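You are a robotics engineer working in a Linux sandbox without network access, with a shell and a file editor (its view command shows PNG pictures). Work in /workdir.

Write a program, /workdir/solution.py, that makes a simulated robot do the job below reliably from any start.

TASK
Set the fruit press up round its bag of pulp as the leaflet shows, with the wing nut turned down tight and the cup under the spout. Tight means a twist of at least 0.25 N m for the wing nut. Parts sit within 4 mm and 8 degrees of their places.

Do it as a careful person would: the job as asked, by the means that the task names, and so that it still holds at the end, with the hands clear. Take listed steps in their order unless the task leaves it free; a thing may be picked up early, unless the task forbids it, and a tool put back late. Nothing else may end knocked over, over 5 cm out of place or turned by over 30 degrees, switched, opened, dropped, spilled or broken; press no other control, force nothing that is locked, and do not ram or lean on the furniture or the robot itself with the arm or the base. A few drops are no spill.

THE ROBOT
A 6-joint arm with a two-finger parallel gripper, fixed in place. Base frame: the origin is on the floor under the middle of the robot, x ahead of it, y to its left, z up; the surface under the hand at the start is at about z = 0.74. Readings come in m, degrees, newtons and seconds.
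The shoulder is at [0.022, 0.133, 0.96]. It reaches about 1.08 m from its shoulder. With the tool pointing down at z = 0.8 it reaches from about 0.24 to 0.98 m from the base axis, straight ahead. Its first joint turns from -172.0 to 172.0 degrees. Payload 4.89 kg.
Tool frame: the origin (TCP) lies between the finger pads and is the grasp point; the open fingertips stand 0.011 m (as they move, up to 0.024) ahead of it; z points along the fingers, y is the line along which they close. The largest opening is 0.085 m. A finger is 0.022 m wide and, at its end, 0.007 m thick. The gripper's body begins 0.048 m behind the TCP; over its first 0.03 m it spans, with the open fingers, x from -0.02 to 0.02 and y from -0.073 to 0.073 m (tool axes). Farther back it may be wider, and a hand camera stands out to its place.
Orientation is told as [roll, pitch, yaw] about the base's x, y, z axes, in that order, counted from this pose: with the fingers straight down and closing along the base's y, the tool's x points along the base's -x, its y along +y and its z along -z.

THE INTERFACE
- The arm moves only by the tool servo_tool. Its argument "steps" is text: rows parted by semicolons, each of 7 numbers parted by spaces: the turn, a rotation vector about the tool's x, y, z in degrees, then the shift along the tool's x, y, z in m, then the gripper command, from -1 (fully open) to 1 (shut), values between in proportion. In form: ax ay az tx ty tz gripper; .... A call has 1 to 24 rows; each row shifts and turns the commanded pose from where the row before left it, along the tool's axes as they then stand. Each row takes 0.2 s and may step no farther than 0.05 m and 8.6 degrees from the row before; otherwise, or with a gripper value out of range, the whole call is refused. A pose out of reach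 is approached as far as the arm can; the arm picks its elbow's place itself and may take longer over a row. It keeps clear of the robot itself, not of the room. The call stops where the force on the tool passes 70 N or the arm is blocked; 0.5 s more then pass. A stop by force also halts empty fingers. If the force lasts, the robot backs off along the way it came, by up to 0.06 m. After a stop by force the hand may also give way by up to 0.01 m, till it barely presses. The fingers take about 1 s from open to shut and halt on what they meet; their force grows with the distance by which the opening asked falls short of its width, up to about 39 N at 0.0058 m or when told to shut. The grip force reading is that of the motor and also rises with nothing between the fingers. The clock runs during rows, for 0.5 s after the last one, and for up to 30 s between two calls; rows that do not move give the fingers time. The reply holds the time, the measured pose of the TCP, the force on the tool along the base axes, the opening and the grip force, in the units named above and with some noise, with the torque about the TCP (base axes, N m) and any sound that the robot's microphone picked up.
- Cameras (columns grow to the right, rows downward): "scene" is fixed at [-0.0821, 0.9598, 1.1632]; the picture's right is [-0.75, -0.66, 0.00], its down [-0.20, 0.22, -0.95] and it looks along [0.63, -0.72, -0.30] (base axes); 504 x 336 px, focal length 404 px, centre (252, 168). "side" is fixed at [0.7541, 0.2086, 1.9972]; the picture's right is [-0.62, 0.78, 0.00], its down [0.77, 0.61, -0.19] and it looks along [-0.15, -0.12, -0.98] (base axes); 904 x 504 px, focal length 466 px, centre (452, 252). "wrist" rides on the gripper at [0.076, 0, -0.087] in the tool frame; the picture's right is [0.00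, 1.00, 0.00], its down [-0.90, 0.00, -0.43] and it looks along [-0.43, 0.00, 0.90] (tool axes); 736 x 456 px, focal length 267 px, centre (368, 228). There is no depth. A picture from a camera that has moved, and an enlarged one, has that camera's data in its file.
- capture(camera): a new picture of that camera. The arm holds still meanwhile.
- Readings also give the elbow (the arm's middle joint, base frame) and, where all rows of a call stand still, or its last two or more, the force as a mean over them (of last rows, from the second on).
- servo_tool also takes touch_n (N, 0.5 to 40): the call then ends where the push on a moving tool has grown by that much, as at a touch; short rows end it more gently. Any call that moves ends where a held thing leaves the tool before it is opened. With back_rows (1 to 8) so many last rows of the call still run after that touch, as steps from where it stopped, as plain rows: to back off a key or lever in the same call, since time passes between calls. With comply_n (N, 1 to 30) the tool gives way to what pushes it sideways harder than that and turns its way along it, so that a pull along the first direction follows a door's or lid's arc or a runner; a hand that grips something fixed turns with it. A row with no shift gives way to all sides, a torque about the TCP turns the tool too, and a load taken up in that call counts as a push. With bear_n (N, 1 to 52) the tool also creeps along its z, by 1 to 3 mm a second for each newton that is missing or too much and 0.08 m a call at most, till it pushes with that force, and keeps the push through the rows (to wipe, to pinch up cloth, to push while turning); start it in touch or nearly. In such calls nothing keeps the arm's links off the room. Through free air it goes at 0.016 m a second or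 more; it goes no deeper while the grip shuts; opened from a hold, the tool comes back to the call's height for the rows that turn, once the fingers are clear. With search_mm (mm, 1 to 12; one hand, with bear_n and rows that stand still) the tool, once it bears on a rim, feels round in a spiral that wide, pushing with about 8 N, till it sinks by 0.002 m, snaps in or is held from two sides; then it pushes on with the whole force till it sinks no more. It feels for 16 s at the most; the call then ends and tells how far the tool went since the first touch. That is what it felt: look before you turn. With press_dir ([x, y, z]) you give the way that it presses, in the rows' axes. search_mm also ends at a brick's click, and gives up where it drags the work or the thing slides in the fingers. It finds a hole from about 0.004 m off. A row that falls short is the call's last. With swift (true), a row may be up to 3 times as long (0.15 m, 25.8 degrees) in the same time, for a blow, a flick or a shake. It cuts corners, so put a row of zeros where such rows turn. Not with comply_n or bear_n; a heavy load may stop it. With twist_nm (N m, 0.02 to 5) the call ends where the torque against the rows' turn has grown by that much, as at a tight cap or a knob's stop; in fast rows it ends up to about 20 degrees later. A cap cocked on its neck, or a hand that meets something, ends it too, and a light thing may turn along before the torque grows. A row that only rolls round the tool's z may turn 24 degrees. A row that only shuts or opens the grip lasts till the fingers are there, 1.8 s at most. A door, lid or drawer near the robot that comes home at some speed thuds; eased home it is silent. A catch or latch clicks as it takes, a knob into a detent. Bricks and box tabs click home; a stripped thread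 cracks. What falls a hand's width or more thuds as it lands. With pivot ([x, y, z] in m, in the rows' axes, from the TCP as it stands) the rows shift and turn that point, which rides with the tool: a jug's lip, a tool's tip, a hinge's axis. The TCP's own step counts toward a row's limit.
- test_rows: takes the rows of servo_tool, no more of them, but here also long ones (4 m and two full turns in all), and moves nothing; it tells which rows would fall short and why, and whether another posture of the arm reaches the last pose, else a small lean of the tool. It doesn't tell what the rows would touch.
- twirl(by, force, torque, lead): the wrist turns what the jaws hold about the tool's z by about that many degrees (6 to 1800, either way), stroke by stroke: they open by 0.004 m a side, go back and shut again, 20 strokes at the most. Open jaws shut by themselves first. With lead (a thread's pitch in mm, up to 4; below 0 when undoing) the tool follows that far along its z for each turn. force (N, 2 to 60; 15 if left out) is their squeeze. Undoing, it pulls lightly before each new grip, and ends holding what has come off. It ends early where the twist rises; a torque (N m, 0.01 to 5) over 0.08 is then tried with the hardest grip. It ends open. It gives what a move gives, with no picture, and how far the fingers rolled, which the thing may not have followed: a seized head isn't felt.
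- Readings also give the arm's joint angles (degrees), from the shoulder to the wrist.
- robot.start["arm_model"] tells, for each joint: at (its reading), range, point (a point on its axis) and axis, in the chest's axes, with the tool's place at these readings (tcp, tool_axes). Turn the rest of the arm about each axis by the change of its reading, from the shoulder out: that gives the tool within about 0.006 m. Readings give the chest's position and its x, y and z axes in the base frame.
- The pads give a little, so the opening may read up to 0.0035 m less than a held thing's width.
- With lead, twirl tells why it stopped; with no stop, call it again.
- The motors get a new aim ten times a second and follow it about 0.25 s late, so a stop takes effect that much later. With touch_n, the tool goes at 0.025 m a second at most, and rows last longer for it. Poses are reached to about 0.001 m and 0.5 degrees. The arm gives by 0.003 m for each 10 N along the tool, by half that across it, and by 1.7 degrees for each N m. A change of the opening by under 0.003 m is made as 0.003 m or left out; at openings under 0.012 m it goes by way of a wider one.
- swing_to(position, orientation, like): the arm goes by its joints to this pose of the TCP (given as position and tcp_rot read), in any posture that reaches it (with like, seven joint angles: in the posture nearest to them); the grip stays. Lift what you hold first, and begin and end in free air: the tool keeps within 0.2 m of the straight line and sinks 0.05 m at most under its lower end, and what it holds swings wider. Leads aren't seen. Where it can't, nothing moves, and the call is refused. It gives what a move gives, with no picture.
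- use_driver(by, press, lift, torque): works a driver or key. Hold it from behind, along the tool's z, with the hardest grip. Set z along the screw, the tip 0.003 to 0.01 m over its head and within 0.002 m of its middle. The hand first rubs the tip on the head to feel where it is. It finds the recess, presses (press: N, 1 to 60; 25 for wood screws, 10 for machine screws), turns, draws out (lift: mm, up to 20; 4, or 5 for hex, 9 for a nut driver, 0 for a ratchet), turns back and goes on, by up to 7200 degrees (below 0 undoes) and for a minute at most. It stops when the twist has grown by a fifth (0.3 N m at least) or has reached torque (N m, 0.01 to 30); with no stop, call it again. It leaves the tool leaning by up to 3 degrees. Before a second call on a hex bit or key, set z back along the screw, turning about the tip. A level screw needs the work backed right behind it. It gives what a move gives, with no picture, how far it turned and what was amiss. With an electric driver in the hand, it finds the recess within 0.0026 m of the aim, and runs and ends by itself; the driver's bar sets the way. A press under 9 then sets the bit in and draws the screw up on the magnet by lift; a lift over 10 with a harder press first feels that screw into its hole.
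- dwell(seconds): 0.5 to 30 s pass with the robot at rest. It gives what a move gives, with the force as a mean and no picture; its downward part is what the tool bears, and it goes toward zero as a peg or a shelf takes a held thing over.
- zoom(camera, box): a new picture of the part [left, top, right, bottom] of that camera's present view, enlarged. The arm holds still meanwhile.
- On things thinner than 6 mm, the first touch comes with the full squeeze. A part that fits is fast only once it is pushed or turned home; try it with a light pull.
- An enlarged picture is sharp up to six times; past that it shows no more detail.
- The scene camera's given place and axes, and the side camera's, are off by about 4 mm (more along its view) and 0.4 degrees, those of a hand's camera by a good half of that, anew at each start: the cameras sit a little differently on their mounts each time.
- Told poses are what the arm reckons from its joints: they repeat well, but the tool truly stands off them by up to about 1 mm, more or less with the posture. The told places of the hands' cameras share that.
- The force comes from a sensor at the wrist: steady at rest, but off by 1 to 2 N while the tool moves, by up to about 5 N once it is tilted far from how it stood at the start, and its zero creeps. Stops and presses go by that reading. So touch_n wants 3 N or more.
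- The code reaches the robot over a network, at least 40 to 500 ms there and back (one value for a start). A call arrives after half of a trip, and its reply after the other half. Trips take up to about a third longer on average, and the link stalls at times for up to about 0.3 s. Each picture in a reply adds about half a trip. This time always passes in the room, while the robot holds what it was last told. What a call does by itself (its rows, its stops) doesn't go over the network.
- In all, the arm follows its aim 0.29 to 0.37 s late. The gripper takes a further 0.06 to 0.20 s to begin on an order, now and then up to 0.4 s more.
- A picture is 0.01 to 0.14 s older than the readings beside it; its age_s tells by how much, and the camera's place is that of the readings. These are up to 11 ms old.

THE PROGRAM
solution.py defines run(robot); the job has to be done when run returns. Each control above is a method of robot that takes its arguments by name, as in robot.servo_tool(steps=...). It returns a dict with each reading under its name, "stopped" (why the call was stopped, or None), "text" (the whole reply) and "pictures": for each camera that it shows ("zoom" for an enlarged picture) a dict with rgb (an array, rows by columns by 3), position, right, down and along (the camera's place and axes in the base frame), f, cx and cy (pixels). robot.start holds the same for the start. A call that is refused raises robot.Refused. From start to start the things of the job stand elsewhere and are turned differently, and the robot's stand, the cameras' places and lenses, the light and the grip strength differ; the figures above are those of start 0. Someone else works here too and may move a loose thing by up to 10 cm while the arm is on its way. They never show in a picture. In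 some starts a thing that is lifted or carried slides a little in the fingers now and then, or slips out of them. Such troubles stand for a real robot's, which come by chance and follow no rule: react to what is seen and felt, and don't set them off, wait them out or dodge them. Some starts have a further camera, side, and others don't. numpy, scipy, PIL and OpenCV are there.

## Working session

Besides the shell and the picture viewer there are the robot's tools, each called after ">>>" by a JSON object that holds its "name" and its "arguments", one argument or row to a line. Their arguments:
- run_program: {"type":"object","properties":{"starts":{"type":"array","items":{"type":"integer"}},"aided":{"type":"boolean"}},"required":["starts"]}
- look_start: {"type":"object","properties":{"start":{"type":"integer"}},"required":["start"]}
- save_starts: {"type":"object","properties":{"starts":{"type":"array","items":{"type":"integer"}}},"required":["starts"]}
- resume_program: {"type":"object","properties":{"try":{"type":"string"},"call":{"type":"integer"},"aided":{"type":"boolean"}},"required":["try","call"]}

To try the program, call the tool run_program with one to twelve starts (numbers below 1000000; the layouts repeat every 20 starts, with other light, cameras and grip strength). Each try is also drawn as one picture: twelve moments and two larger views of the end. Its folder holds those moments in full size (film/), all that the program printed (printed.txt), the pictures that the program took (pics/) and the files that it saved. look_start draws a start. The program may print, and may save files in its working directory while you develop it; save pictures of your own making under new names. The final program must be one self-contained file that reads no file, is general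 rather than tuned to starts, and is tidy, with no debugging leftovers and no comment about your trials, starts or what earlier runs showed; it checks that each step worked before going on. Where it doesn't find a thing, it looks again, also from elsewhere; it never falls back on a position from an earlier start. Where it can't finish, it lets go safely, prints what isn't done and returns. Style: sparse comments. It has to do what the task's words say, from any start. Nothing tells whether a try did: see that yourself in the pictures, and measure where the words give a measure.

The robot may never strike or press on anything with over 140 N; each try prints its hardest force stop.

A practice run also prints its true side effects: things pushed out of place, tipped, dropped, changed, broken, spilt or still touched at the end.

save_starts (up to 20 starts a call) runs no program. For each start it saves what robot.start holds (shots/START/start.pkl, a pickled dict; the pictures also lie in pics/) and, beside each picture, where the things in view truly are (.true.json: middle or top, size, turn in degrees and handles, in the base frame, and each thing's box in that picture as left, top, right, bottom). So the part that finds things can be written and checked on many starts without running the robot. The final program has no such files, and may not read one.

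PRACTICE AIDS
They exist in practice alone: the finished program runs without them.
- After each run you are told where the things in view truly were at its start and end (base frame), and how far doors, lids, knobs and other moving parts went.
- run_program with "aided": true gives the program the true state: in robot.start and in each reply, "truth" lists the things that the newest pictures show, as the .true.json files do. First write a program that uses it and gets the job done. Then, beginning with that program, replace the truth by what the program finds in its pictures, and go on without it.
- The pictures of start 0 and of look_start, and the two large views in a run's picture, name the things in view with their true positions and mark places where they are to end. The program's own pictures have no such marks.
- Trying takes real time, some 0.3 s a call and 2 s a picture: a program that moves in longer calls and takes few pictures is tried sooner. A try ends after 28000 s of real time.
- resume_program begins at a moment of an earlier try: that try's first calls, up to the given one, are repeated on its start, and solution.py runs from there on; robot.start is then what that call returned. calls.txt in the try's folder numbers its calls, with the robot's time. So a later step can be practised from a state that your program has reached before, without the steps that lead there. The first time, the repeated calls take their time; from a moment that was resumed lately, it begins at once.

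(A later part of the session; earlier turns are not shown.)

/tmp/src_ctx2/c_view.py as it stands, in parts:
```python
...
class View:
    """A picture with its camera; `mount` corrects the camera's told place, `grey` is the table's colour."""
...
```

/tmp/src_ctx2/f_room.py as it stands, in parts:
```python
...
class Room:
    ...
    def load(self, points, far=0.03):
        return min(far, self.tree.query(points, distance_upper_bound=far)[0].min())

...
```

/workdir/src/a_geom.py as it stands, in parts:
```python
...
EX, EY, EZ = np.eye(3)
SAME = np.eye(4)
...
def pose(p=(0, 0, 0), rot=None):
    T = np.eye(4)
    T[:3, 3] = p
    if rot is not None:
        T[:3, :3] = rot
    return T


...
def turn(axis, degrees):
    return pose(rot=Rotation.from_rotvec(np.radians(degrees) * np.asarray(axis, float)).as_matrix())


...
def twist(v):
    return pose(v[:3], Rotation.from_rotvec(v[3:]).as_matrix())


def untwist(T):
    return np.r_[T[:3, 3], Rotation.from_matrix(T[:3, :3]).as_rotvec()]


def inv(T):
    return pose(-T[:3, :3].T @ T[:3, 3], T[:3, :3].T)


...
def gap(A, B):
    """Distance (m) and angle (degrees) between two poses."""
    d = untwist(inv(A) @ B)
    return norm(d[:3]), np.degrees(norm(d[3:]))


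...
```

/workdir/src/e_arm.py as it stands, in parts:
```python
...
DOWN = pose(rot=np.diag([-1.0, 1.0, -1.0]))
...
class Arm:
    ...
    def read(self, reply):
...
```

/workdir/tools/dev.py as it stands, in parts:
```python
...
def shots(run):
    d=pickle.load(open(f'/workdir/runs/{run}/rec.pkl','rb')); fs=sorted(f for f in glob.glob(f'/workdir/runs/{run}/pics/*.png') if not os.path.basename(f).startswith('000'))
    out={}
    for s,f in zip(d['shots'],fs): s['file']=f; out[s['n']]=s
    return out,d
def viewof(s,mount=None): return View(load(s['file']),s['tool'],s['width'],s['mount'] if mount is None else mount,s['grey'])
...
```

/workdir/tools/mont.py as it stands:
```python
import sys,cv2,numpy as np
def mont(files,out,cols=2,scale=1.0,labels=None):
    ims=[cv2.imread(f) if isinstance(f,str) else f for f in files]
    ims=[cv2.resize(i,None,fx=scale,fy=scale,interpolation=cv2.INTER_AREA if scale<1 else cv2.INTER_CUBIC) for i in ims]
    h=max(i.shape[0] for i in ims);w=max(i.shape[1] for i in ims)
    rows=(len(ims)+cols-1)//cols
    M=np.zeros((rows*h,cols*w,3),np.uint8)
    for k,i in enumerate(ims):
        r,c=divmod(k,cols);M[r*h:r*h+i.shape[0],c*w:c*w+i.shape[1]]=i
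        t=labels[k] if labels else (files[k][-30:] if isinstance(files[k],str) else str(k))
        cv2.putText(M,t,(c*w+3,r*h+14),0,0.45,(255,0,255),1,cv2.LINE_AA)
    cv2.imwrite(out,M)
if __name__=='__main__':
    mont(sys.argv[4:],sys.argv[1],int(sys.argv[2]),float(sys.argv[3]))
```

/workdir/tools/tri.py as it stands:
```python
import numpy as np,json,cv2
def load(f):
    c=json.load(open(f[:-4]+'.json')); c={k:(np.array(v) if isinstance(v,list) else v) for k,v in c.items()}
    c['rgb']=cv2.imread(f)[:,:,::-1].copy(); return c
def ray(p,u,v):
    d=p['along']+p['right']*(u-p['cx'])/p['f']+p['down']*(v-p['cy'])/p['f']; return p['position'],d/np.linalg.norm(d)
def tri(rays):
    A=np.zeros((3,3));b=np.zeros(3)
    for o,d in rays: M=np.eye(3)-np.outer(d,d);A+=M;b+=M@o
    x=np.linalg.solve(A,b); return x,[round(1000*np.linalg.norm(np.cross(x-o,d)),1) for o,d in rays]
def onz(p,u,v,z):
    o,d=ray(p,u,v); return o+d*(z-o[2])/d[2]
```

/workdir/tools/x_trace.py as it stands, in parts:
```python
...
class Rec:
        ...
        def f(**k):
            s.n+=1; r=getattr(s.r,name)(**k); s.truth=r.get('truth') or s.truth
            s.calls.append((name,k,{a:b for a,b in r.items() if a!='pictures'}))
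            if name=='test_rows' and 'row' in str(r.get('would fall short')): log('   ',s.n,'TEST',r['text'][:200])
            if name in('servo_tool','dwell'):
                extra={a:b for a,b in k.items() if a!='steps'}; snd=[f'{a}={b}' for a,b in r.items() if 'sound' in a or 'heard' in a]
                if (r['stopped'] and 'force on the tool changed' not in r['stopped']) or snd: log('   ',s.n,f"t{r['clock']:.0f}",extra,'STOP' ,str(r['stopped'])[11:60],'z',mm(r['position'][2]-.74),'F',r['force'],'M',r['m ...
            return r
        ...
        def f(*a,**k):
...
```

```bash
cd /workdir; cat src/j_job.py tools/x_trace.py tools/mock.py tools/runmock.py tools/cal.py tools/dev.py tools/slides.py; cat tools/lg.sh tools/brief.sh; ls runs
```

```text
# ---------------------------------------------------------------- the job

PITCH, TIGHT, WING_PLAY = 0.002, 0.65, 60


class Job(Handler):
    def turn_nut(self, axis, degrees, stride, sink, torque):
        """Turns the hand down about the spindle as far as the wrist allows; True unless the twist stops it."""
        start, joints, path = self.arm.tool, self.arm.joints, []
        for a in np.arange(stride, degrees + 0.1, stride):
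            T = pose(axis) @ spot(0, 0, -sink * a / 360, -a) @ pose(-axis) @ start
            joints = self.arm.solve(T, joints)
            if joints is None:
                break
            path.append(T)
        return not path or self.arm.follow(path + [path[-1]] * 2, twist_nm=torque)

    def straddle(self, nut, width):
        """Lifts the open fingers off the nut, winds the wrist back and lowers them beside the hub."""
        arm, self.grasp = self.arm, grasps_for(NUT)[0]
        self.held = None
        arm.jaws(max(width, arm.width + EASED))
        self.move(line(arm.tool, raised(arm.tool, 0.032), 0.012))
        level = spot(*nut.pose[:3, 3], bearing(nut.pose[:3, 0]))
        goals = [(arm.solve(T), T) for T in (level @ twin @ self.grasp.pose for twin in ENDS)]
        goal = min(((q[5], T) for q, T in goals if q is not None), key=lambda g: g[0])[1]
        above = raised(goal, 0.032)
        arm.command = jaw_command(width)
        self.move(through([arm.tool, *arm.swing(arm.tool, above)[2::2], above, above], 0.02))
        view = self.look(self.points_of(nut, *self.of_kind(BASKET)))
        seen, _ = fit([view], NUT.mesh, nut.pose, slack(SAME, (1, 1, 1.5), (1, 1, 6)), self.bodies(nut), 0.004)
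        goal = pose(seen[:3, 3] - level[:3, 3]) @ goal
        self.move(line(arm.tool, goal, 0.005) + [goal], touch_n=6)
        nut.pose = spot(*arm.tool[:2, 3], seen[2, 3], bearing(seen[:3, 0]))

    def run_down(self, nut):
        """Turns the nut by its hub, half a turn at a time, till it bears on the washer."""
        arm = self.arm
        for _ in range(24):
            free = self.turn_nut(nut.pose[:3, 3], 180, 7.5, 1.5 * PITCH, 0.15)
            nut.pose = arm.tool @ self.grip
            if not free:
                return
            self.straddle(nut, self.grasp.width + WIDE)
            arm.jaws(0)
            self.held, self.grip = nut, inv(arm.tool) @ nut.pose
        raise Trouble("the wing nut doesn't run down")

    def tighten(self, nut):
        """The pads would slip on the hub, so the open fingers push the wings."""
        arm = self.arm
        for _ in range(8):
            self.straddle(nut, 0.06)
            rest, start = arm.moment[2], arm.tool
            while arm.joints[5] < arm.limits[5, 1] - 8:
                self.turn_nut(nut.pose[:3, 3], 6, 2, 0, 2 * TIGHT)
                pushed = (heading(start) - heading(arm.tool)) % 360 - WING_PLAY
                if arm.moment[2] - rest > TIGHT:
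                    self.move([arm.tool @ turn(EZ, -a) for a in (5, 10, 15)])
                    break
            nut.pose = nut.pose @ turn(EZ, -max(pushed, 0))
            if arm.joints[5] < arm.limits[5, 1] - 8:
                return
        raise Trouble("the wing nut doesn't come tight")

    def let_go(self):
        """Backs out the way it came and puts down what is still held."""
        arm = self.arm
        for _ in range(3):
            arm.follow([arm.tool] * 3)
            if self.held and not self.holding():
                self.held.pose = self.arm.tool @ self.grip
                self.things.remove(self.held)
                self.held = None
            while self.trail:
                arm.follow(line(arm.tool, self.trail.pop(), 0.005), touch_n=12)
            if not self.held:
                return arm.jaws(max(arm.width + EASED, 0.03))
            with suppress(Trouble):
                return self.put_down()

    def do(self, step, shunned):
        thing, goal, (grasp, taken, twin) = self.choose(step, shunned)
        before = thing.middle
        try:
            self.pick(thing, grasp, taken)
            self.bring(goal, twin)
            self.seat(goal, twin)
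            if goal.kind is NUT:
                self.run_down(thing)
                self.tighten(thing)
            self.release()
        except Trouble:
            self.let_go()
            self.look_round(thing.middle)
            if thing in self.things and norm(thing.middle - before) < 0.005:
                shunned.append(grasp)
            return
        if goal is step:
            thing.step = step
            self.inspect([t for t in self.things if t.step and norm(t.step.target[:3, 3] - step.target[:3, 3]) < 0.06
                          and t.step.target[2, 3] == step.target[2, 3]])

    def undone(self):
        return [step for step in STEPS if all(t.step is not step for t in self.things)]

    def work(self):
        self.find_press()
        self.find_leaflet()
        self.survey()
        tries, shunned = Counter(), []
        while self.undone():
            step = self.undone()[0]
            tries[step] += 1
            if tries[step] > 8:
                raise Trouble(f"the {step.name} doesn't get into its place")
            self.do(step, shunned)
            if not self.undone():
                self.go_see(self.on_press(0.1, 0, 0.05), 0.4, self.back, 20)
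                self.inspect(self.of_kind(CUP))


def run(robot):
    Job(robot).work()
import pickle,time,traceback
LOG=[]
def log(*a): LOG.append(' '.join(str(x) for x in a))
def mm(v,d=1): return np.round(np.asarray(v,float)*1000,d).tolist()
def dd(A,B):
    d=inv(A)@B; return f'{mm(d[:3,3])}{np.round(np.degrees(untwist(d)[3:]),1).tolist()}'.replace(' ','')
class Rec:
    def __init__(s,r): s.r=r; s.start=r.start; s.Refused=r.Refused; s.n=0; s.calls=[]; s.truth=None; s.job=None
    def __getattr__(s,name):
        def f(**k):
            s.n+=1; r=getattr(s.r,name)(**k); s.truth=r.get('truth') or s.truth
            s.calls.append((name,k,{a:b for a,b in r.items() if a!='pictures'}))
            if name=='test_rows' and 'row' in str(r.get('would fall short')): log('   ',s.n,'TEST',r['text'][:200])
            if name in('servo_tool','dwell'):
                extra={a:b for a,b in k.items() if a!='steps'}; snd=[f'{a}={b}' for a,b in r.items() if 'sound' in a or 'heard' in a]
                if (r['stopped'] and 'force on the tool changed' not in r['stopped']) or snd: log('   ',s.n,f"t{r['clock']:.0f}",extra,'STOP' ,str(r['stopped'])[11:60],'z',mm(r['position'][2]-.74),'F',r['force'],'M',r['moment'],'w',mm(r['width']),*snd)
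            return r
        return f
def traced(job,rec):
    def wrapm(name,after):
        old=getattr(job,name,None)
        if old is None: return
        def f(*a,**k):
            pre=dict(grip=job.grip,t=time.time(),poses={t:t.pose for t in job.things})
            try: r=old(*a,**k)
            except Trouble as e:
                if not getattr(e,'logged',0): log('  !',rec.n,name,type(e).__name__,str(e)[:120]); e.logged=1
                raise
            m=after(r,pre,*a,**k)
            if m: log(' ',rec.n,name,m)
            return r
        setattr(job,name,f)
    def off(t):
        c=[x for x in rec.truth or [] if t.kind.name in x['name']]
        if not c: return ''
        x=min(c,key=lambda x:norm(x['centre']-t.middle)); return f'T{mm(x["centre"]-t.middle,0)}tilt{x["tilt"]}'.replace(' ','')
    def plan(r,pre,thing,step,*a,**k):
        target=job.press.pose@step.target
        if r is None: return f'none {step.name} {time.time()-pre["t"]:.1f}s'
        g,i,j=r[:3]; A,B=thing.pose@i@g.pose,target@j@g.pose
        return f'{"SPARE "*(step.kind is None)}w{mm(g.width)} at{mm((g.pose@g.pads)[:3,3],0)} bite{mm(lead(g.width)-g.pads[2,3])} lean {angle(A[:3,2],-EZ):.0f}/{angle(B[:3,2],-EZ):.0f} {time.time()-pre["t"]:.1f}s'
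    wrapm('plan',plan)
    wrapm('recheck',lambda r,pre,t,*a,**k:f'{r} {dd(pre["poses"][t],t.pose)}')
    wrapm('pick',lambda r,pre,*a,**k:f'w{mm(job.arm.width)} F{job.arm.force.tolist()}')
    wrapm('sight_load',lambda r,pre,*a,**k:f'{r:.2f} {dd(job.grasp.pads@SAME,job.grip@job.grasp.pose@job.grasp.pads)} {off(job.held)}')
    wrapm('sight_place',lambda r,pre,v,st,*a,**k:dd(job.press.pose@st.target,r))
    wrapm('lower',lambda r,pre,*a,**k:mm(r))
    wrapm('misfit',lambda r,pre,v,t,st,*a,**k:f'{mm(r[0])} {r[1]:.1f} {r[2]:.2f} at{mm(apply(inv(job.press.pose),t.middle))} {off(t)}')
    wrapm('tighten',lambda r,pre,n,*a,**k:f'M{max(c[2]["moment"][2] for c in rec.calls[-4:])}')
    wrapm('review',lambda r,pre,*a,**k:f'gone {[t.kind.name for t in pre["poses"] if t not in job.things]} new {[(t.kind.name,mm(t.middle,0)) for t in job.things if t not in pre["poses"]]} missing {[k.name for k in job.missing()]}')
    wrapm('straddle',lambda r,pre,n,*a,**k:f'nut{mm(apply(inv(job.press.pose),n.pose[:3,3]))} w{mm(job.arm.width)} j{job.arm.joints[5]}')
    wrapm('survey',lambda r,pre,*a,**k:f'missing {[k.name for k in job.missing()]} mount {dd(SAME,job.mount)} press {mm(job.press.pose[:3,3])} {job.back:.1f} leaf {len(job.of_kind(LEAFLET))}')
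    for name in ('travel','move','bring','run_down','release','seat','pick','lower','put_down','choose','aim'): wrapm(name,lambda *a,**k:None)
    old=job.do
    def do(step,*a,**k): log('==',rec.n,step.name); return old(step,*a,**k)
    job.do=do
    look=job.look; job.shots=[]
    def lk(*a,**k):
        v=look(*a,**k); job.shots.append(dict(n=rec.n,tool=job.arm.tool,width=job.arm.width,mount=job.mount,grey=job.grey,things=[(t.kind.name,t.pose) for t in job.things],held=job.things.index(job.held) if job.held else None)); return v
    job.look=lk
def run(robot):
    rec=Rec(robot); job=Job(rec); traced(job,rec)
    try: job.work()
    except Exception: log(traceback.format_exc()[-900:]); print('EXC',traceback.format_exc()[-100:])
    print('troubles:',sum(' ! ' in l for l in LOG))
    open('log.txt','w').write('\n'.join(LOG)+'\n'); pickle.dump(dict(calls=rec.calls,shots=job.shots,start={k:v for k,v in robot.start.items() if k!='pictures'},things=[(t.kind.name,t.pose) for t in job.things]),open('rec.pkl','wb'))
    return job
# kinematic stand-in for the robot with a flat renderer: catches plain mistakes and tests planning offline
COL=dict(red=(150,35,35),brown=(125,87,62),slat=(160,115,76),pale=(190,149,98),brass=(170,135,45),pulp=(195,175,125),black=(45,45,45),blue=(110,115,150),white=(190,190,190),steel=(215,215,220),paper=(190,190,188),print=(110,70,50))
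class Mock:
    class Refused(Exception): pass
    def __init__(s,k):
        lay=pickle.load(open('/workdir/tools/layouts.pkl','rb'))[k%20]; st=pickle.load(open(f'/workdir/shots/{k}/start.pkl','rb'))
        by={x.name:x for x in KINDS.values()}; s.P=lay['press']
        s.things=[Thing(PRESS,s.P),Thing(LEAFLET,s.P@spot(-.23,.36,0,-10))]+[Thing(by[n],T) for n,T in lay['parts']]
        s.start=st; s.arm=Arm(s); s.tool=s.arm.forward(s.arm.joints)[0]; s.q=s.arm.joints; s.w=.0853; s.held=None; s.t=0; s.calls=0; s.pics=0; s.hook=None; s.worst=(1,'')
        s.lens=pose((0.076,0,-0.087),(turn(EY,-25.5)@turn(EZ,90))[:3,:3]); s.nut=0
        s.start={**st,**s.reply(None),'pictures':{'wrist':s.shot()}}
    def reply(s,stop):
        j=np.zeros(7); j[s.arm.used]=s.q
        return {'position':s.tool[:3,3].copy(),'tcp_rot':Rotation.from_matrix((s.tool@DOWN)[:3,:3]).as_euler('xyz',degrees=True),'width':s.w,'force':[0,0,0],'moment':[0,0,max(0,getattr(s,'crank',0)-60)*.02],'joint angles':j,'stopped':stop,'clock':s.t,'grip_force':0,'text':''}
    def shot(s,box=(0,0,736,456)):
        s.pics+=1; C=s.tool@s.lens; z=min(736/(box[2]-box[0]),456/(box[3]-box[1])); W,H=int((box[2]-box[0])*z),int((box[3]-box[1])*z); f=266.6*z; c=(np.array([368,228])-box[:2])*z
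        im=np.full((H,W,3),150,np.float32); zb=np.zeros((H,W),np.float32)
        for m,T in [t.body for t in s.things]+[(hand_mesh(s.w),s.tool)]:
            Q=apply(inv(C)@T,m.points)[m.faces]; ok=(np.linalg.det(Q)<-1e-13)&(Q[:,:,2].min(1)>.005); Q=Q[ok]
            px=f*Q[:,:,:2]/Q[:,:,2:]+c-.5; lo=np.clip(np.ceil(px.min(1)),0,[W,H]).astype(int); hi=np.clip(np.floor(px.max(1))+1,0,[W,H]).astype(int)
            sh=0.72+0.28*(m.normals[ok]@T[:3,:3].T)@unit(np.array([.3,.4,1])); M=np.linalg.inv(Q); mat=m.material[ok]
            for i in np.flatnonzero((hi>lo).all(1)):
                x=((np.arange(lo[i,0],hi[i,0])+.5-c[0])/f)[None,:,None]; y=((np.arange(lo[i,1],hi[i,1])+.5-c[1])/f)[:,None,None]
                b=x*M[i,0]+y*M[i,1]+M[i,2]; d=b.sum(2); sl=np.s_[lo[i,1]:hi[i,1],lo[i,0]:hi[i,0]]; k=(b.min(2)>=0)&(d>zb[sl])
                zb[sl][k]=d[k]; im[sl][k]=np.array(COL[mat[i]])*sh[i]
        return dict(rgb=im.astype(np.uint8),position=C[:3,3],right=C[:3,0],down=C[:3,1],along=C[:3,2],f=f,cx=c[0],cy=c[1])
    def capture(s,camera): return {'pictures':{'wrist':s.shot()},'stopped':None}
    def zoom(s,camera,box): return {'pictures':{'zoom':s.shot(np.array(box))},'stopped':None}
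    def test_rows(s,steps): return {'would fall short':'none','stopped':None}
    def floor(s,t,T):
        z=apply(T,t.kind.mesh.points)[:,2].min()-.74
        for st in globals().get('STEPS',[]):
            G=s.P@st.target
            if st.kind is t.kind and norm((apply(T,t.kind.mesh.middle)-apply(G,t.kind.mesh.middle))[:2])<.005:
                return apply(T,t.kind.mesh.middle)[2]-apply(G,t.kind.mesh.middle)[2]-(max(0,.0134-s.nut/360*.004) if t.kind is NUT else 0)
        return z
    def servo_tool(s,steps,touch_n=None,twist_nm=None,**kw):
        s.calls+=1; R=np.array([[float(x) for x in r.split()] for r in steps.split(';')]); s.t+=.5
        if len(R)>24 or norm(R[:,3:6]).max()>.05 or any(norm(r[:3])>(24 if norm(r[:2])<1e-3 else 8.6) for r in R): raise s.Refused(str(R))
        for r in R:
            s.t+=.2; T=s.tool@twist(np.r_[r[3:6],np.radians(r[:3])]); q=s.arm.solve(T,s.q)
            if q is None: return s.reply('falls short')
            stop=None
            if s.held:
                if s.held.kind is NUT and s.floor(s.held,T@s.grip)<.014 and T[2,3]>.9:
                    s.nut+=r[2]
                    if s.nut>3.4*360 and r[2]>0 and twist_nm: s.tool,s.q=T,q; s.held.pose=T@s.grip; return s.reply('twist')
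                under=-s.floor(s.held,T@s.grip)
                if under>0 and T[2,3]<s.tool[2,3]: T=raised(T,under); stop='touch' if touch_n else None
                s.held.pose=T@s.grip
            s.tool,s.q=T,q; want=(1-r[6])/2*.0853
            if s.held and want>s.w+.001: s.held=None
            if not s.held:
                if want<s.w-.001:
                    for t in s.things[2:]:
                        p=apply(inv(T)@t.pose,t.kind.cloud); p=p[(abs(p[:,0])<.011)&(abs(p[:,1])<s.w/2)&(abs(p[:,2]-lead(want)+.019)<.019)]
                        if len(p)>2 and np.ptp(p[:,1])>want:
                            if t.kind is BLOCK:
                                t.pose=min((t.pose@block_roll(a) for a in range(-25,26)),key=lambda U:-abs((inv(T)@U)[1,1:3]).max()); p=apply(inv(T)@t.pose,t.kind.cloud); p=p[abs(p[:,0])<.011]
                            want=np.ptp(p[:,1]); s.held=t; s.grip=shift(y=-(p[:,1].max()+p[:,1].min())/2)@inv(T)@t.pose; t.pose=T@s.grip; break
                s.w=want
            for t in s.things:
                if t is not s.held and norm(t.middle-T[:3,3])<.45:
                    g=hand_gap(apply(inv(T)@t.pose,t.kind.cloud),s.w,.002)
                    if g<s.worst[0]: s.worst=(round(g,4),t.kind.name,s.calls)
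            if twist_nm and not s.held: s.crank=getattr(s,'crank',0)+r[2]
            if s.hook: stop=s.hook(s) or stop
            if stop: return s.reply(stop)
        return s.reply(None)
    def dwell(s,seconds): return s.reply(None)
exec(open('/workdir/tools/dev.py').read()); exec(open('/workdir/tools/mock.py').read()); exec(compile(open('/workdir/tools/x_trace.py').read(),'x_trace','exec'))
for k in map(int,sys.argv[1:]):
    os.makedirs(f'/tmp/mock{k}',exist_ok=True); os.chdir(f'/tmp/mock{k}'); LOG.clear(); t0=time.time(); m=Mock(k); job=run(m)
    print(k,f'done {sum(bool(t.step) for t in job.things)} t{m.t:.0f} calls{m.calls} pics{m.pics} real{time.time()-t0:.0f}',m.worst,flush=True)
exec(open('/workdir/tools/dev.py').read())
TRUE={0:(.63,.1,180),1:(.63,.05,180),2:(.73,.05,180),3:(.78,0,180),12:(.78,.1,180),13:(.4455,-.4455,135),17:(.63,.05,180)}
def calviews(run):
    S,d=shots(run); ns=[n for n in S if abs(S[n]['tool'][2,3]-1.08)<.01 and n<16]
    return [viewof(S[n],SAME) for n in ns],S,d
if __name__=='__main__':
  for run in ['011_start0','013_start1','014_start1']+[f'014_start{k}' for k in (2,3,12,13,17)]:
    k=int(run.split('start')[1]); x,y,yaw=TRUE[k]; P=spot(x,y,.74,yaw); out=[]
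    for g in (P,P@shift(.004,0),P@shift(-.004,.003)):
        V,S,d=calviews(run); T,m=calibrate(V,PRESS.mesh,g); out.append(np.round(np.r_[(T-P)[:2,3]*1000,m[:3,3]*1000],1).tolist())
    V,S,d=calviews(run); g=S[[n for n in S if n>3][0]]['things'][0][1]; f=detect(V,PRESS,grid(g,(-.06,.06),(-.06,.06),PRESS.grain),[],1)
    print(run,*out,'det',round(f[0][0],2),np.round((f[0][1]-P)[:2,3]*1000,1))
import sys,pickle,json,glob,time,os
sys.path.insert(0,'/workdir/tools')
for f in sorted(glob.glob('/workdir/src/*.py')): exec(compile(open(f).read(),f,'exec'))
from tri import load
from mont import mont
np.set_printoptions(precision=4,suppress=True,linewidth=160)
KINDS={'basket half':BASKET,'locking pin':PIN,'half moon plate':PLATE,'press block':BLOCK,'pressure disc':DISC,'thrust washer':WASHER,'enamel cup':CUP,'wing nut':NUT,'pin holder':HOLDER}
def truepose(t):
    k=KINDS[t['name']]; x,y,z=t['centre']; z0=t['foot_top_z'][0]
    if k is BASKET: return k,spot(x,y,z0,t['yaw']+90)@shift(-0.0385)
    if k is PLATE: return k,spot(x,y,z0,t['yaw']+90)@shift(-0.031)
    if k is PIN: return k,spot(x,y,z0+0.019,t['yaw']+90)
    return k,spot(x,y,z0,t['yaw'])
def draw(v,bodies,s=1,others=True):
    im=cv2.resize(np.clip(v.smooth[:,:,::-1],0,255).astype(np.uint8),None,fx=s,fy=s,interpolation=cv2.INTER_CUBIC)
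    for i,(m,T) in enumerate(bodies):
        p,a,r=v.outline(m,T,bodies[:i]+bodies[i+1:] if others else (),count=900)
        for q in (v.project(apply(T,p))+0.5)*s-0.5: cv2.circle(im,(int(q[0]*16),int(q[1]*16)),6,(0,255,0),-1,cv2.LINE_AA,4)
    return im
BY={k.name:k for k in [*KINDS.values(),PRESS,LEAFLET]}
def shots(run):
    d=pickle.load(open(f'/workdir/runs/{run}/rec.pkl','rb')); fs=sorted(f for f in glob.glob(f'/workdir/runs/{run}/pics/*.png') if not os.path.basename(f).startswith('000'))
    out={}
    for s,f in zip(d['shots'],fs): s['file']=f; out[s['n']]=s
    return out,d
def viewof(s,mount=None): return View(load(s['file']),s['tool'],s['width'],s['mount'] if mount is None else mount,s['grey'])
def bodiesof(s): return [(BY[n].mesh,T) for n,T in s['things']]
# slides.py runs... : true in-hand changes, true moves of resting things, stops and sounds
exec(open('/workdir/tools/dev.py').read())
def tool(r): return pose(r['position'],Rotation.from_euler('xyz',r['tcp_rot'],degrees=True).as_matrix())@DOWN
for run in sys.argv[1:]:
    d=pickle.load(open(f'/workdir/runs/{run}/rec.pkl','rb')); truth=d['start'].get('truth'); held=None; out=[]; T=None; seen={}
    for n,(name,k,r) in enumerate(d['calls'],1):
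        if name=='servo_tool':
            T=tool(r); now=r['clock']; cmd=float(k['steps'].split()[-1])
            if cmd>.99 and held is None and r['width']>.003:
                x=min(truth,key=lambda x:norm(x['centre']-apply(T,(0,0,.02)))); held=(x['name'],apply(inv(T),x['centre']),T[2,:3].copy(),n,r['clock'],x['tilt']); last=np.zeros(3); lt=0
            if cmd<.99: held=None
            if r['stopped'] and 'changed' not in r['stopped'] and 'torque' not in r['stopped']: out.append(f"{n} t{r['clock']:.0f} STOP {r['stopped'][:60]} held {held and held[0]} since {held and round(r['clock']-held[4],1)} z{r['position'][2]-.74:.3f} w{r['width']}")
        snd=[l for l in r['text'].split('\n') if 'sound' in l or 'hear' in l or 'thud' in l]
        if snd: out.append(f'{n} {snd}')
        if name in('zoom','capture') and r.get('truth'):
            truth=r['truth']
            if held:
                c=[x for x in truth if x['name']==held[0]]
                if not c: continue
                x=min(c,key=lambda x:norm(x['centre']-apply(T,held[1]))); e=(apply(inv(T),x['centre'])-held[1])*1000; dt=x['tilt']-angle(T[2,:3],held[2])
                if norm(e-last)>2.6 or abs(dt-lt)>3.5 and held[5]==0: out.append(f"{n} {held[0]} (gripped at {held[3]}, {now-held[4]:.0f}s ago) slid {np.round(e).tolist()} tilt {x['tilt']} ({dt:+.0f})"); last=e; lt=dt
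    print(run); print('\n'.join('  '+o for o in out[:7]))
#!/bin/bash
# compact log: lg.sh run [from-pattern]
sed -n "/${2:-survey}/,\$p" /workdir/runs/$1/log.txt | sed -E "s/\.0\b//g; s/, /,/g; s/-0([],])/0\1/g; s/\{'touch_n': 4\} STOP row [0-9]+: the force on the tool changed by as[a-z ]*/touch/" | awk '/sight_load/{if(l2)print l2; l2=""; l="  "$1" L"$3$4$5;next} /sight_place/{p=$3;next} /^ +[0-9]+ t[0-9]+ touch /{next} /lower /&&!/==/{print l,"P"p,"low",$3;next} / pick /{next} {print}' | cut -c1-${3:-170}
#!/bin/bash
grep -e == -e plan -e '!' -e survey -e Error -e TEST $1 | cut -c1-130 | sed -E 's/^ *[0-9]+ //; s/\.0\b//g' | paste -sd' ' | sed 's/== /\n/g' | tr -s ' '
002_start0
003_start0
004_start0
005_start13
007_start0
007_start12
007_start9
008_start12
008_start18
008_start26
008_start4
008_start5
008_start9
009_start12
009_start15
009_start18
009_start26
009_start4
009_start9
010_start0
011_start0
012_start0
013_start1
013_start12
013_start13
013_start17
013_start2
013_start3
014_start1
014_start12
014_start13
014_start17
014_start2
014_start3
```

```bash
cd /workdir; for k in 2 3 13 12 17; do echo "--- $k"; grep -e tighten -e '!' runs/014_start$k/log.txt | cut -c1-160 | head -8; grep straddle runs/014_start$k/log.txt | tail -2; done; tools/lg.sh 014_start2 'wing nut' 150 | head -40; cat runs/014_start2/printed.txt | head -40
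```

```text
--- 2
  436 tighten M0.85
  412 straddle nut[-1.3, -0.4, 212.7] w48.5 j-12.1
  420 straddle nut[0.2, -0.5, 213.2] w60.4 j-155.4
--- 3
  438 tighten M1.01
  412 straddle nut[-0.2, -0.3, 213.4] w47.5 j-14.7
  420 straddle nut[-0.9, 0.5, 213.1] w59.9 j-158.9
--- 13
  456 tighten M0.67
  437 straddle nut[-0.4, -1.4, 212.3] w47.7 j-10.0
  445 straddle nut[1.0, -0.9, 212.7] w59.6 j-156.2
--- 12
  ! 77 pick Trouble the basket half has moved
  ! 450 move Trouble the arm stopped in row 3: the held thing left the tool; the commanded pose is now the measured one
  ! 464 choose Trouble no wing nut is found that can be gripped
  427 straddle nut[1.1, 1.2, 213.6] w48.4 j-10.3
  435 straddle nut[0.6, 1.1, 213.6] w60.5 j-163.8
--- 17
  ! 521 run_down Trouble the wing nut doesn't run down
  ! 534 choose Trouble no wing nut is found that can be gripped
  510 straddle nut[9.1, 44.3, 217.4] w48.1 j175.5
  520 straddle nut[11.5, 48.9, 217.4] w48.1 j175.4
== 290 wing nut
  290 plan w32 at[0,0,13] bite8 lean 0/0 0.0s
  294 recheck True [1.1,-0.8,0][0,0,0.1]
  303 L0.92[0.6,-0.1,-0.2][0.3,0.1,-0.2]T[0,0,0]tilt0 P[-0.4,0.2,-0.1][0,0,0] low 13.2
  313 straddle nut[-0.4,-0.2,223.5] w48.5 j-14.6
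  322 straddle nut[-1.6,-0.6,222.5] w48.5 j-14.1
  331 straddle nut[-0.8,1,221.8] w48.5 j-13.6
  340 straddle nut[-0.5,-0.6,220.4] w48.5 j-13.6
  349 straddle nut[-1.4,0,219.4] w48.5 j-13.2
  358 straddle nut[-1.4,-0.4,218.7] w48.5 j-13.2
  367 straddle nut[-0.9,0,217.9] w48.5 j-13
  376 straddle nut[-1.6,0.7,216.7] w48.5 j-12.7
  385 straddle nut[-0.5,-0.4,216] w48.5 j-12.8
  394 straddle nut[-0.5,0.7,214.7] w48.5 j-12.3
  403 straddle nut[-1.2,0.7,213.8] w48.5 j-12.8
  412 straddle nut[-1.3,-0.4,212.7] w48.5 j-12.1
    414 t892 {'twist_nm': 0.15} STOP row 7: the torque grew by the amount asked; the c z 241.3 F [-0.5,1.6,-0.5] M [-0.01,-0.27,-0.24] w 32
  420 straddle nut[0.2,-0.5,213.2] w60.4 j-155.4
  436 tighten M0.85
  438 misfit 0.8 0 0.94 at[-0.5,-0.6,224.8] T[1,-1,1]tilt0
  441 misfit 0.6 0 0.99 at[149.5,0.1,31] T[1,0,0]tilt0
troubles: 0
```

```bash
cd /workdir; cat > /tmp/a.py <<'E'
exec(open('/workdir/tools/dev.py').read())
def tool(r): return pose(r['position'],Rotation.from_euler('xyz',r['tcp_rot'],degrees=True).as_matrix())@DOWN
for run in ['014_start1','014_start2','014_start13']:
    S,d=shots(run); f=sorted(glob.glob(f'/workdir/runs/{run}/pics/000*wrist.png'))
    v0=View(load(f[0]),SAME,.08,SAME,None) if f else None
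    lens=inv(tool(d['start']))@v0.told if v0 else None
    out=[]
    for n,s in list(S.items())[:22]:
        p=load(s['file']); axes=np.column_stack([p[k] for k in ("right","down","along")]); told=pose(p['position'],Rotation.from_matrix(axes).as_matrix())
        g=gap(s['tool']@lens,told); out.append(f"{n}:{g[0]*1000:.1f}/{g[1]:.2f}/{p.get('age_s')}")
    print(run,*out)
    print({k:v for k,v in d['calls'][3][2].items() if k not in('truth',)})
    print({k:v for k,v in d['calls'][2][2].items() if k not in('truth',)})
E
python3 /tmp/a.py
```

```text
014_start1 3:1.0/0.09/0.025 7:2.0/0.12/0.049 10:0.2/0.04/0.036 13:2.1/0.12/0.033 17:1.0/0.11/0.051 20:0.4/0.12/0.037 23:1.7/0.08/0.05 27:0.5/0.09/0.035 30:1.6/0.12/0.039 33:0.3/0.11/0.043 37:0.5/0.10/0.048 41:0.2/0.06/0.041 46:1.0/0.08/0.04 54:0.2/0.12/0.038 56:0.2/0.12/0.044 65:1.2/0.10/0.032 72:0.4/0.10/0.047 76:1.0/0.16/0.024 85:0.3/0.13/0.027 87:0.2/0.08/0.036 96:1.4/0.13/0.02 103:0.4/0.10/0.019
{'stopped': None, 'text': 'every row is in reach', 'every row is in reach': ''}
{'stopped': None, 'text': 'taken', 'taken': ''}
014_start2 4:0.8/0.10/0.042 8:1.6/0.11/0.044 11:0.4/0.07/0.044 14:1.9/0.18/0.034 18:0.2/0.06/0.038 21:0.3/0.10/0.055 24:1.2/0.18/0.032 28:0.4/0.10/0.026 31:1.8/0.08/0.046 35:1.1/0.07/0.044 43:0.4/0.05/0.042 45:0.6/0.06/0.027 47:0.5/0.09/0.032 52:0.5/0.10/0.043 56:0.9/0.11/0.034 64:1.2/0.16/0.032 66:1.3/0.16/0.038 71:1.1/0.19/0.046 75:1.8/0.20/0.055 83:1.9/0.19/0.029 85:1.8/0.17/0.034 90:1.7/0.15/0.026
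{'stopped': None, 'text': 'taken', 'taken': ''}
{'stopped': None, 'text': "clock: 6.4\nposition: [0.3359, 0.2367, 1.2947]\ntcp_rot: [-0.1, -16.4, 34.8]\nforce: [0.3, 0.3, -0.1]\nmean force: [0.39, 0.16, -0.03]\nmoment: [-0.06, 0.08, -0.03]\nwidth: 0.0852\ngrip_force: 0.1\njoint angles: [15.1, -26.7, 0.0, 92.5, 81.4, 84.6, -19.0]\nelbow: [-0.1258, -0.0428, 1.3401]\njoints allow a turn about the tool's z of: [190.0, -150.0]\nchest position: [-0.0003, -0.0001, 0.9599]\nchest axes: [[1.0, 0.0, 0.0], [0.0, 1.0, 0.0], [0.0, 0.0, 1.0]]", 'clock': 6.4, 'position': [0.3359, 0.2367, 1.2947], 'tcp_rot': [-0.1, -16.4, 34.8], 'force': [0.3, 0.3, -0.1], 'mean force': [0.39, 0.16, -0.03], 'moment': [-0.06, 0.08, -0.03], 'width': 0.0852, 'grip_force': 0.1, 'joint angles': [15.1, -26.7, 0.0, 92.5, 81.4, 84.6, -19.0], 'elbow': [-0.1258, -0.0428, 1.3401], "joints allow a turn about the tool's z of": [190.0, -150.0], 'chest position': [-0.0003, -0.0001, 0.9599], 'chest axes': [[1.0, 0.0, 0.0], [0.0, 1.0, 0.0], [0.0, 0.0, 1.0]]}
014_start13 3:0.7/0.14/0.052 7:2.8/0.25/0.046 10:1.3/0.12/0.047 13:0.9/0.12/0.022 16:1.1/0.10/0.045 19:1.0/0.12/0.029 22:2.1/0.27/0.044 26:0.9/0.12/0.043 29:1.2/0.04/0.051 32:1.1/0.11/0.052 36:0.2/0.06/0.029 45:0.9/0.16/0.028 47:0.9/0.12/0.047 49:1.1/0.17/0.023 54:0.8/0.14/0.027 58:2.4/0.22/0.047 65:2.4/0.22/0.034 67:2.2/0.28/0.053 72:2.3/0.25/0.039 75:2.5/0.31/0.041 85:1.1/0.07/0.038 87:0.8/0.03/0.023
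{'stopped': None, 'text': 'every row is in reach', 'every row is in reach': ''}
{'stopped': None, 'text': 'taken', 'taken': ''}
```

```bash
cd /workdir; cat > /tmp/a.py <<'E'
exec(open('/workdir/tools/dev.py').read())
def tool(r): return pose(r['position'],Rotation.from_euler('xyz',r['tcp_rot'],degrees=True).as_matrix())@DOWN
def dd(A,B):
    return f'{np.round((B-A)[:3,3]*1000,1).tolist()}{gap(A,B)[1]:.2f}'.replace(' ','')
for run in sys.argv[1:2]:
    S,d=shots(run); f=sorted(glob.glob(f'/workdir/runs/{run}/pics/000*wrist.png'))
    lens=inv(tool(d['start']))@View(load(f[0]),SAME,.08,SAME,None).told
    C=tool(d['start']); prev=C
    for n,(name,k,r) in enumerate(d['calls'][:int(sys.argv[3])],1):
        if name=='servo_tool':
            R=np.array([[float(x) for x in q.split()] for q in k['steps'].split(';')]); P=prev
            for q in R: C=C@twist(np.r_[q[3:6],np.radians(q[:3])]); P=P@twist(np.r_[q[3:6],np.radians(q[:3])])
            prev=tool(r)
            if r['stopped']: C=prev
            if n>=int(sys.argv[2]): print(n,len(R),r['clock'],'cmd',dd(C,prev),'meas',dd(P,prev),str(r['stopped'])[:30],k.get('touch_n',''))
        elif n in S and n>=int(sys.argv[2]):
            T=viewof(S[n]).told@inv(lens); print(n,'   pic cmd',dd(C,T),'last',dd(prev,T))
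E
python3 /tmp/a.py 014_start13 0 80
```

```text
2 18 4.6 cmd [-0.2,-0.2,-0.7]0.36 meas [-0.2,-0.2,-0.7]0.36 None 
3    pic cmd [-0.4,-0.9,-0.3]0.30 last [-0.2,-0.7,0.4]0.14
5 24 11.7 cmd [-0.5,-0.3,0.2]0.26 meas [-0.6,-0.7,1.4]0.37 None 
6 5 13.5 cmd [0.3,-0.4,0.3]0.14 meas [0.9,-0.0,0.1]0.22 None 
7    pic cmd [-2.8,-0.2,0.5]0.33 last [-3.1,0.2,0.2]0.25
9 22 19.3 cmd [-0.1,-0.1,0.4]0.19 meas [-0.4,0.3,0.1]0.21 None 
10    pic cmd [-0.8,-1.3,0.4]0.17 last [-0.7,-1.1,0.0]0.12
12 22 25.2 cmd [-0.5,0.0,0.2]0.21 meas [-0.3,0.1,-0.2]0.10 None 
13    pic cmd [-0.9,1.0,0.1]0.23 last [-0.5,1.0,-0.1]0.12
15 24 37.0 cmd [0.2,0.3,0.1]0.38 meas [0.2,-0.2,-0.1]0.48 None 
16    pic cmd [-0.3,-0.5,0.8]0.41 last [-0.5,-0.8,0.7]0.10
18 23 43.7 cmd [0.0,-0.1,0.5]0.20 meas [-1.1,1.1,-0.8]0.52 None 
19    pic cmd [-0.4,-0.9,0.8]0.26 last [-0.4,-0.9,0.2]0.12
21 21 49.3 cmd [-0.3,-0.0,0.4]0.20 meas [-0.3,0.3,-0.3]0.36 None 
22    pic cmd [-2.6,-0.5,1.0]0.32 last [-2.3,-0.5,0.6]0.27
24 24 60.1 cmd [-0.2,-0.0,-0.4]0.18 meas [0.2,-0.1,-0.7]0.18 None 
25 10 63.0 cmd [-0.1,-0.3,-0.7]0.42 meas [0.5,-0.4,-0.1]0.37 None 
26    pic cmd [-0.5,-1.1,-0.3]0.32 last [-0.4,-0.7,0.5]0.12
28 21 68.5 cmd [-0.1,-0.3,-0.8]0.18 meas [0.1,-0.0,0.4]0.41 None 
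29    pic cmd [-0.0,0.9,-0.7]0.20 last [0.1,1.2,0.1]0.04
31 20 76.3 cmd [-0.6,-0.0,-0.0]0.10 meas [-0.4,0.2,0.6]0.20 None 
32    pic cmd [-1.1,-1.0,-0.3]0.07 last [-0.5,-1.0,-0.2]0.11
34 19 82.6 cmd [-0.9,0.1,-0.5]0.31 meas [-0.2,-0.0,-0.6]0.23 None 
35 4 85.2 cmd [-1.3,-0.2,-0.1]0.29 meas [-0.3,-0.3,0.4]0.31 None 8
36    pic cmd [-1.3,-0.3,-0.2]0.25 last [0.0,-0.1,-0.1]0.06
37 12 88.8 cmd [-1.8,-0.3,-1.1]0.41 meas [-0.3,-0.2,-0.9]0.23 None 5
38 2 90.2 cmd [-1.8,-0.5,-1.1]0.20 meas [-0.1,-0.2,-0.0]0.28 None 
39 1 92.5 cmd [-1.9,-0.5,-0.9]0.19 meas [-0.1,0.0,0.2]0.10 None 
40 4 94.1 cmd [-1.8,-0.3,-0.6]0.19 meas [0.0,0.2,0.3]0.00 None 
42 24 100.1 cmd [-1.0,0.4,0.1]0.32 meas [0.8,0.6,0.3]0.14 None 
43 12 103.3 cmd [-2.1,0.8,0.9]0.40 meas [-1.0,0.4,0.1]0.27 None 
44 6 107.9 cmd [-2.7,0.9,0.6]0.46 meas [-0.1,0.4,-0.3]0.35 None 8
45    pic cmd [-3.1,0.1,0.8]0.54 last [-0.5,-0.8,0.2]0.16
46 5 110.2 cmd [-2.3,0.8,0.6]0.35 meas [0.4,0.0,0.1]0.28 None 5
47    pic cmd [-2.9,0.0,0.6]0.39 last [-0.5,-0.8,-0.1]0.12
48 11 113.7 cmd [-2.6,0.1,0.4]0.36 meas [-0.3,-0.7,-0.2]0.31 None 5
49    pic cmd [-3.1,-1.0,0.5]0.32 last [-0.5,-1.1,0.1]0.17
50 2 115.3 cmd [-2.5,-0.1,0.5]0.48 meas [0.1,-0.2,0.1]0.25 None 5
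51 6 117.0 cmd [0.0,0.0,0.0]0.00 meas [0.1,0.2,5.8]0.48 stopped in row 5: the force on 4
52 1 118.9 cmd [0.0,0.0,0.0]0.00 meas [0.0,0.0,0.0]0.00 None 
53 9 121.5 cmd [-0.2,0.5,-0.4]0.00 meas [-0.2,0.5,-0.4]0.00 None 
54    pic cmd [-0.6,-0.4,-0.4]0.14 last [-0.4,-0.9,-0.0]0.14
56 24 128.0 cmd [0.0,-0.3,-0.5]0.14 meas [0.2,-0.8,-0.1]0.14 None 
57 3 129.4 cmd [-0.2,-0.4,-0.5]0.16 meas [-0.2,-0.1,0.0]0.10 None 
58    pic cmd [-2.8,-0.5,-0.3]0.12 last [-2.6,-0.1,0.1]0.22
59 13 133.7 cmd [-0.2,-0.5,-0.7]0.30 meas [-0.0,-0.2,-0.3]0.14 None 5
60 1 135.3 cmd [-0.2,-0.5,-0.6]0.23 meas [0.0,0.0,0.1]0.10 None 
61 4 136.9 cmd [-0.3,-0.4,-0.8]0.23 meas [0.0,0.2,-0.2]0.00 None 
63 24 143.0 cmd [-0.4,-0.7,-1.2]0.25 meas [-0.2,0.6,0.7]0.30 None 
64 8 149.2 cmd [-0.3,-0.5,-1.1]0.08 meas [0.1,-0.1,0.1]0.24 None 8
65    pic cmd [-2.9,-1.0,-1.5]0.22 last [-2.6,-0.4,-0.4]0.22
66 14 153.3 cmd [0.1,0.0,-0.8]0.40 meas [0.4,0.5,0.3]0.45 None 5
67    pic cmd [-2.4,-0.3,-1.1]0.44 last [-2.5,-0.4,-0.4]0.28
68 2 154.9 cmd [-1.0,-0.5,-1.2]0.36 meas [-1.0,-0.6,-0.4]0.44 None 5
69 16 158.8 cmd [0.0,0.0,0.0]0.00 meas [0.2,0.4,5.1]0.14 stopped in row 15: the force o 4
70 1 160.3 cmd [0.0,0.0,0.0]0.00 meas [0.0,0.0,0.0]0.00 None 
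71 9 163.0 cmd [0.1,0.2,0.1]0.00 meas [0.1,0.2,0.1]0.00 None 
72    pic cmd [-2.4,-0.3,-0.3]0.25 last [-2.5,-0.5,-0.4]0.25
74 21 168.9 cmd [0.1,0.4,0.7]0.24 meas [0.0,0.2,0.6]0.24 None 
75    pic cmd [-2.7,-0.1,0.6]0.17 last [-2.8,-0.5,-0.1]0.31
76 13 172.9 cmd [-0.2,0.6,0.1]0.50 meas [-0.5,0.1,-0.7]0.27 None 5
77 2 174.2 cmd [0.3,0.4,0.3]0.21 meas [0.5,-0.1,0.2]0.32 None 
78 1 175.8 cmd [0.3,0.3,0.4]0.21 meas [0.0,-0.1,0.1]0.10 None 
79 4 177.5 cmd [0.4,0.5,0.2]0.19 meas [0.2,0.2,-0.2]0.14 None 
```

```bash
cd /workdir; cat > /tmp/a.py <<'E'
exec(open('/workdir/tools/dev.py').read())
from scipy.optimize import least_squares
def tool(r): return pose(r['position'],Rotation.from_euler('xyz',r['tcp_rot'],degrees=True).as_matrix())@DOWN
def told(p): return pose(p['position'],Rotation.from_matrix(np.column_stack([p[k] for k in ("right","down","along")])).as_matrix())
L0=pose((0.076,0,-0.087),(turn(EY,-25.5)@turn(EZ,90))[:3,:3])
for run in sys.argv[1:]:
    S,d=shots(run); f=sorted(glob.glob(f'/workdir/runs/{run}/pics/000*wrist.png'))
    P=[(tool(d['start']),told(load(f[0])))]+[(s['tool'],told(json.load(open(s['file'][:-3]+'json')) if 0 else load(s['file']))) for s in list(S.values())[:60]]
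    def res(x,mode):
        out=[]
        for T,C in P:
            M=T@L0@twist(x[:6])
            if mode>=1: M=pose(x[6:9])@M
            if mode>=2: M[:3,:3]=twist(np.r_[0,0,0,x[9:12]])[:3,:3]@M[:3,:3]
            e=untwist(inv(M)@C); out.append(np.r_[e[:3]*1000,np.degrees(e[3:])*3])
        return np.ravel(out)
    for mode in (0,1,2):
        r=least_squares(res,np.zeros(12),args=(mode,),x_scale=1e-3); e=r.fun.reshape(-1,6)
        print(run,mode,'L',np.round(r.x[:3]*1000,1),np.round(np.degrees(r.x[3:6]),2),'B',np.round(r.x[6:9]*1000,1),np.round(np.degrees(r.x[9:]),2),'rms',np.round(e.std(0)/[1,1,1,3,3,3],2),'first',np.round(e[0]/[1,1,1,3,3,3],2))
E
python3 /tmp/a.py 014_start13 014_start1 014_start2
```

```text
014_start13 0 L [ 0.1 -0.1 -0.2] [ 0.04 -0.02 -0.04] B [0. 0. 0.] [0. 0. 0.] rms [0.95 0.67 0.27 0.09 0.05 0.03] first [ 0.33 -0.58 -0.36  0.11 -0.03 -0.02]
014_start13 1 L [-0.   0.3  0.3] [ 0.04 -0.02 -0.04] B [-1.2  0.4  0.3] [0. 0. 0.] rms [0.16 0.16 0.16 0.09 0.05 0.03] first [ 0.04  0.01 -0.02  0.11 -0.03 -0.02]
014_start13 2 L [-0.   0.3  0.3] [ 0.02 -0.   -0.  ] B [-1.2  0.4  0.3] [-0.07  0.07  0.03] rms [0.16 0.16 0.16 0.03 0.03 0.03] first [ 0.04  0.01 -0.02  0.06  0.    0.  ]
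014_start1 0 L [0.  1.3 0.3] [ 0.   -0.05  0.03] B [0. 0. 0.] [0. 0. 0.] rms [0.56 0.41 0.31 0.03 0.03 0.04] first [ 0.45  0.14  0.07 -0.04 -0.02  0.07]
014_start1 1 L [-0.   0.2  0.4] [ 0.   -0.05  0.03] B [1.2 0.4 0.6] [0. 0. 0.] rms [0.16 0.17 0.14 0.03 0.03 0.04] first [ 0.13 -0.01 -0.03 -0.04 -0.02  0.07]
014_start1 2 L [-0.   0.2  0.4] [ 0.01  0.   -0.02] B [1.2 0.4 0.6] [-0.03 -0.02 -0.06] rms [0.16 0.17 0.14 0.03 0.03 0.03] first [ 0.13 -0.01 -0.03 -0.03 -0.02  0.07]
014_start2 0 L [ 0.1  0.  -0.2] [ 0.02 -0.02 -0.03] B [0. 0. 0.] [0. 0. 0.] rms [0.72 0.49 0.23 0.08 0.04 0.04] first [-0.12 -0.68 -0.44  0.01 -0.09  0.  ]
014_start2 1 L [-0.   0.4 -0.1] [ 0.02 -0.02 -0.03] B [-0.9  0.2 -0.1] [0. 0. 0.] rms [0.16 0.14 0.16 0.08 0.04 0.04] first [-0.23 -0.16 -0.18  0.01 -0.09  0.  ]
014_start2 2 L [-0.   0.4 -0.1] [ 0.02  0.02 -0.04] B [-0.9  0.2 -0.1] [-0.09 -0.01 -0.03] rms [0.16 0.14 0.16 0.03 0.02 0.03] first [-0.23 -0.16 -0.18  0.01 -0.03  0.03]
```

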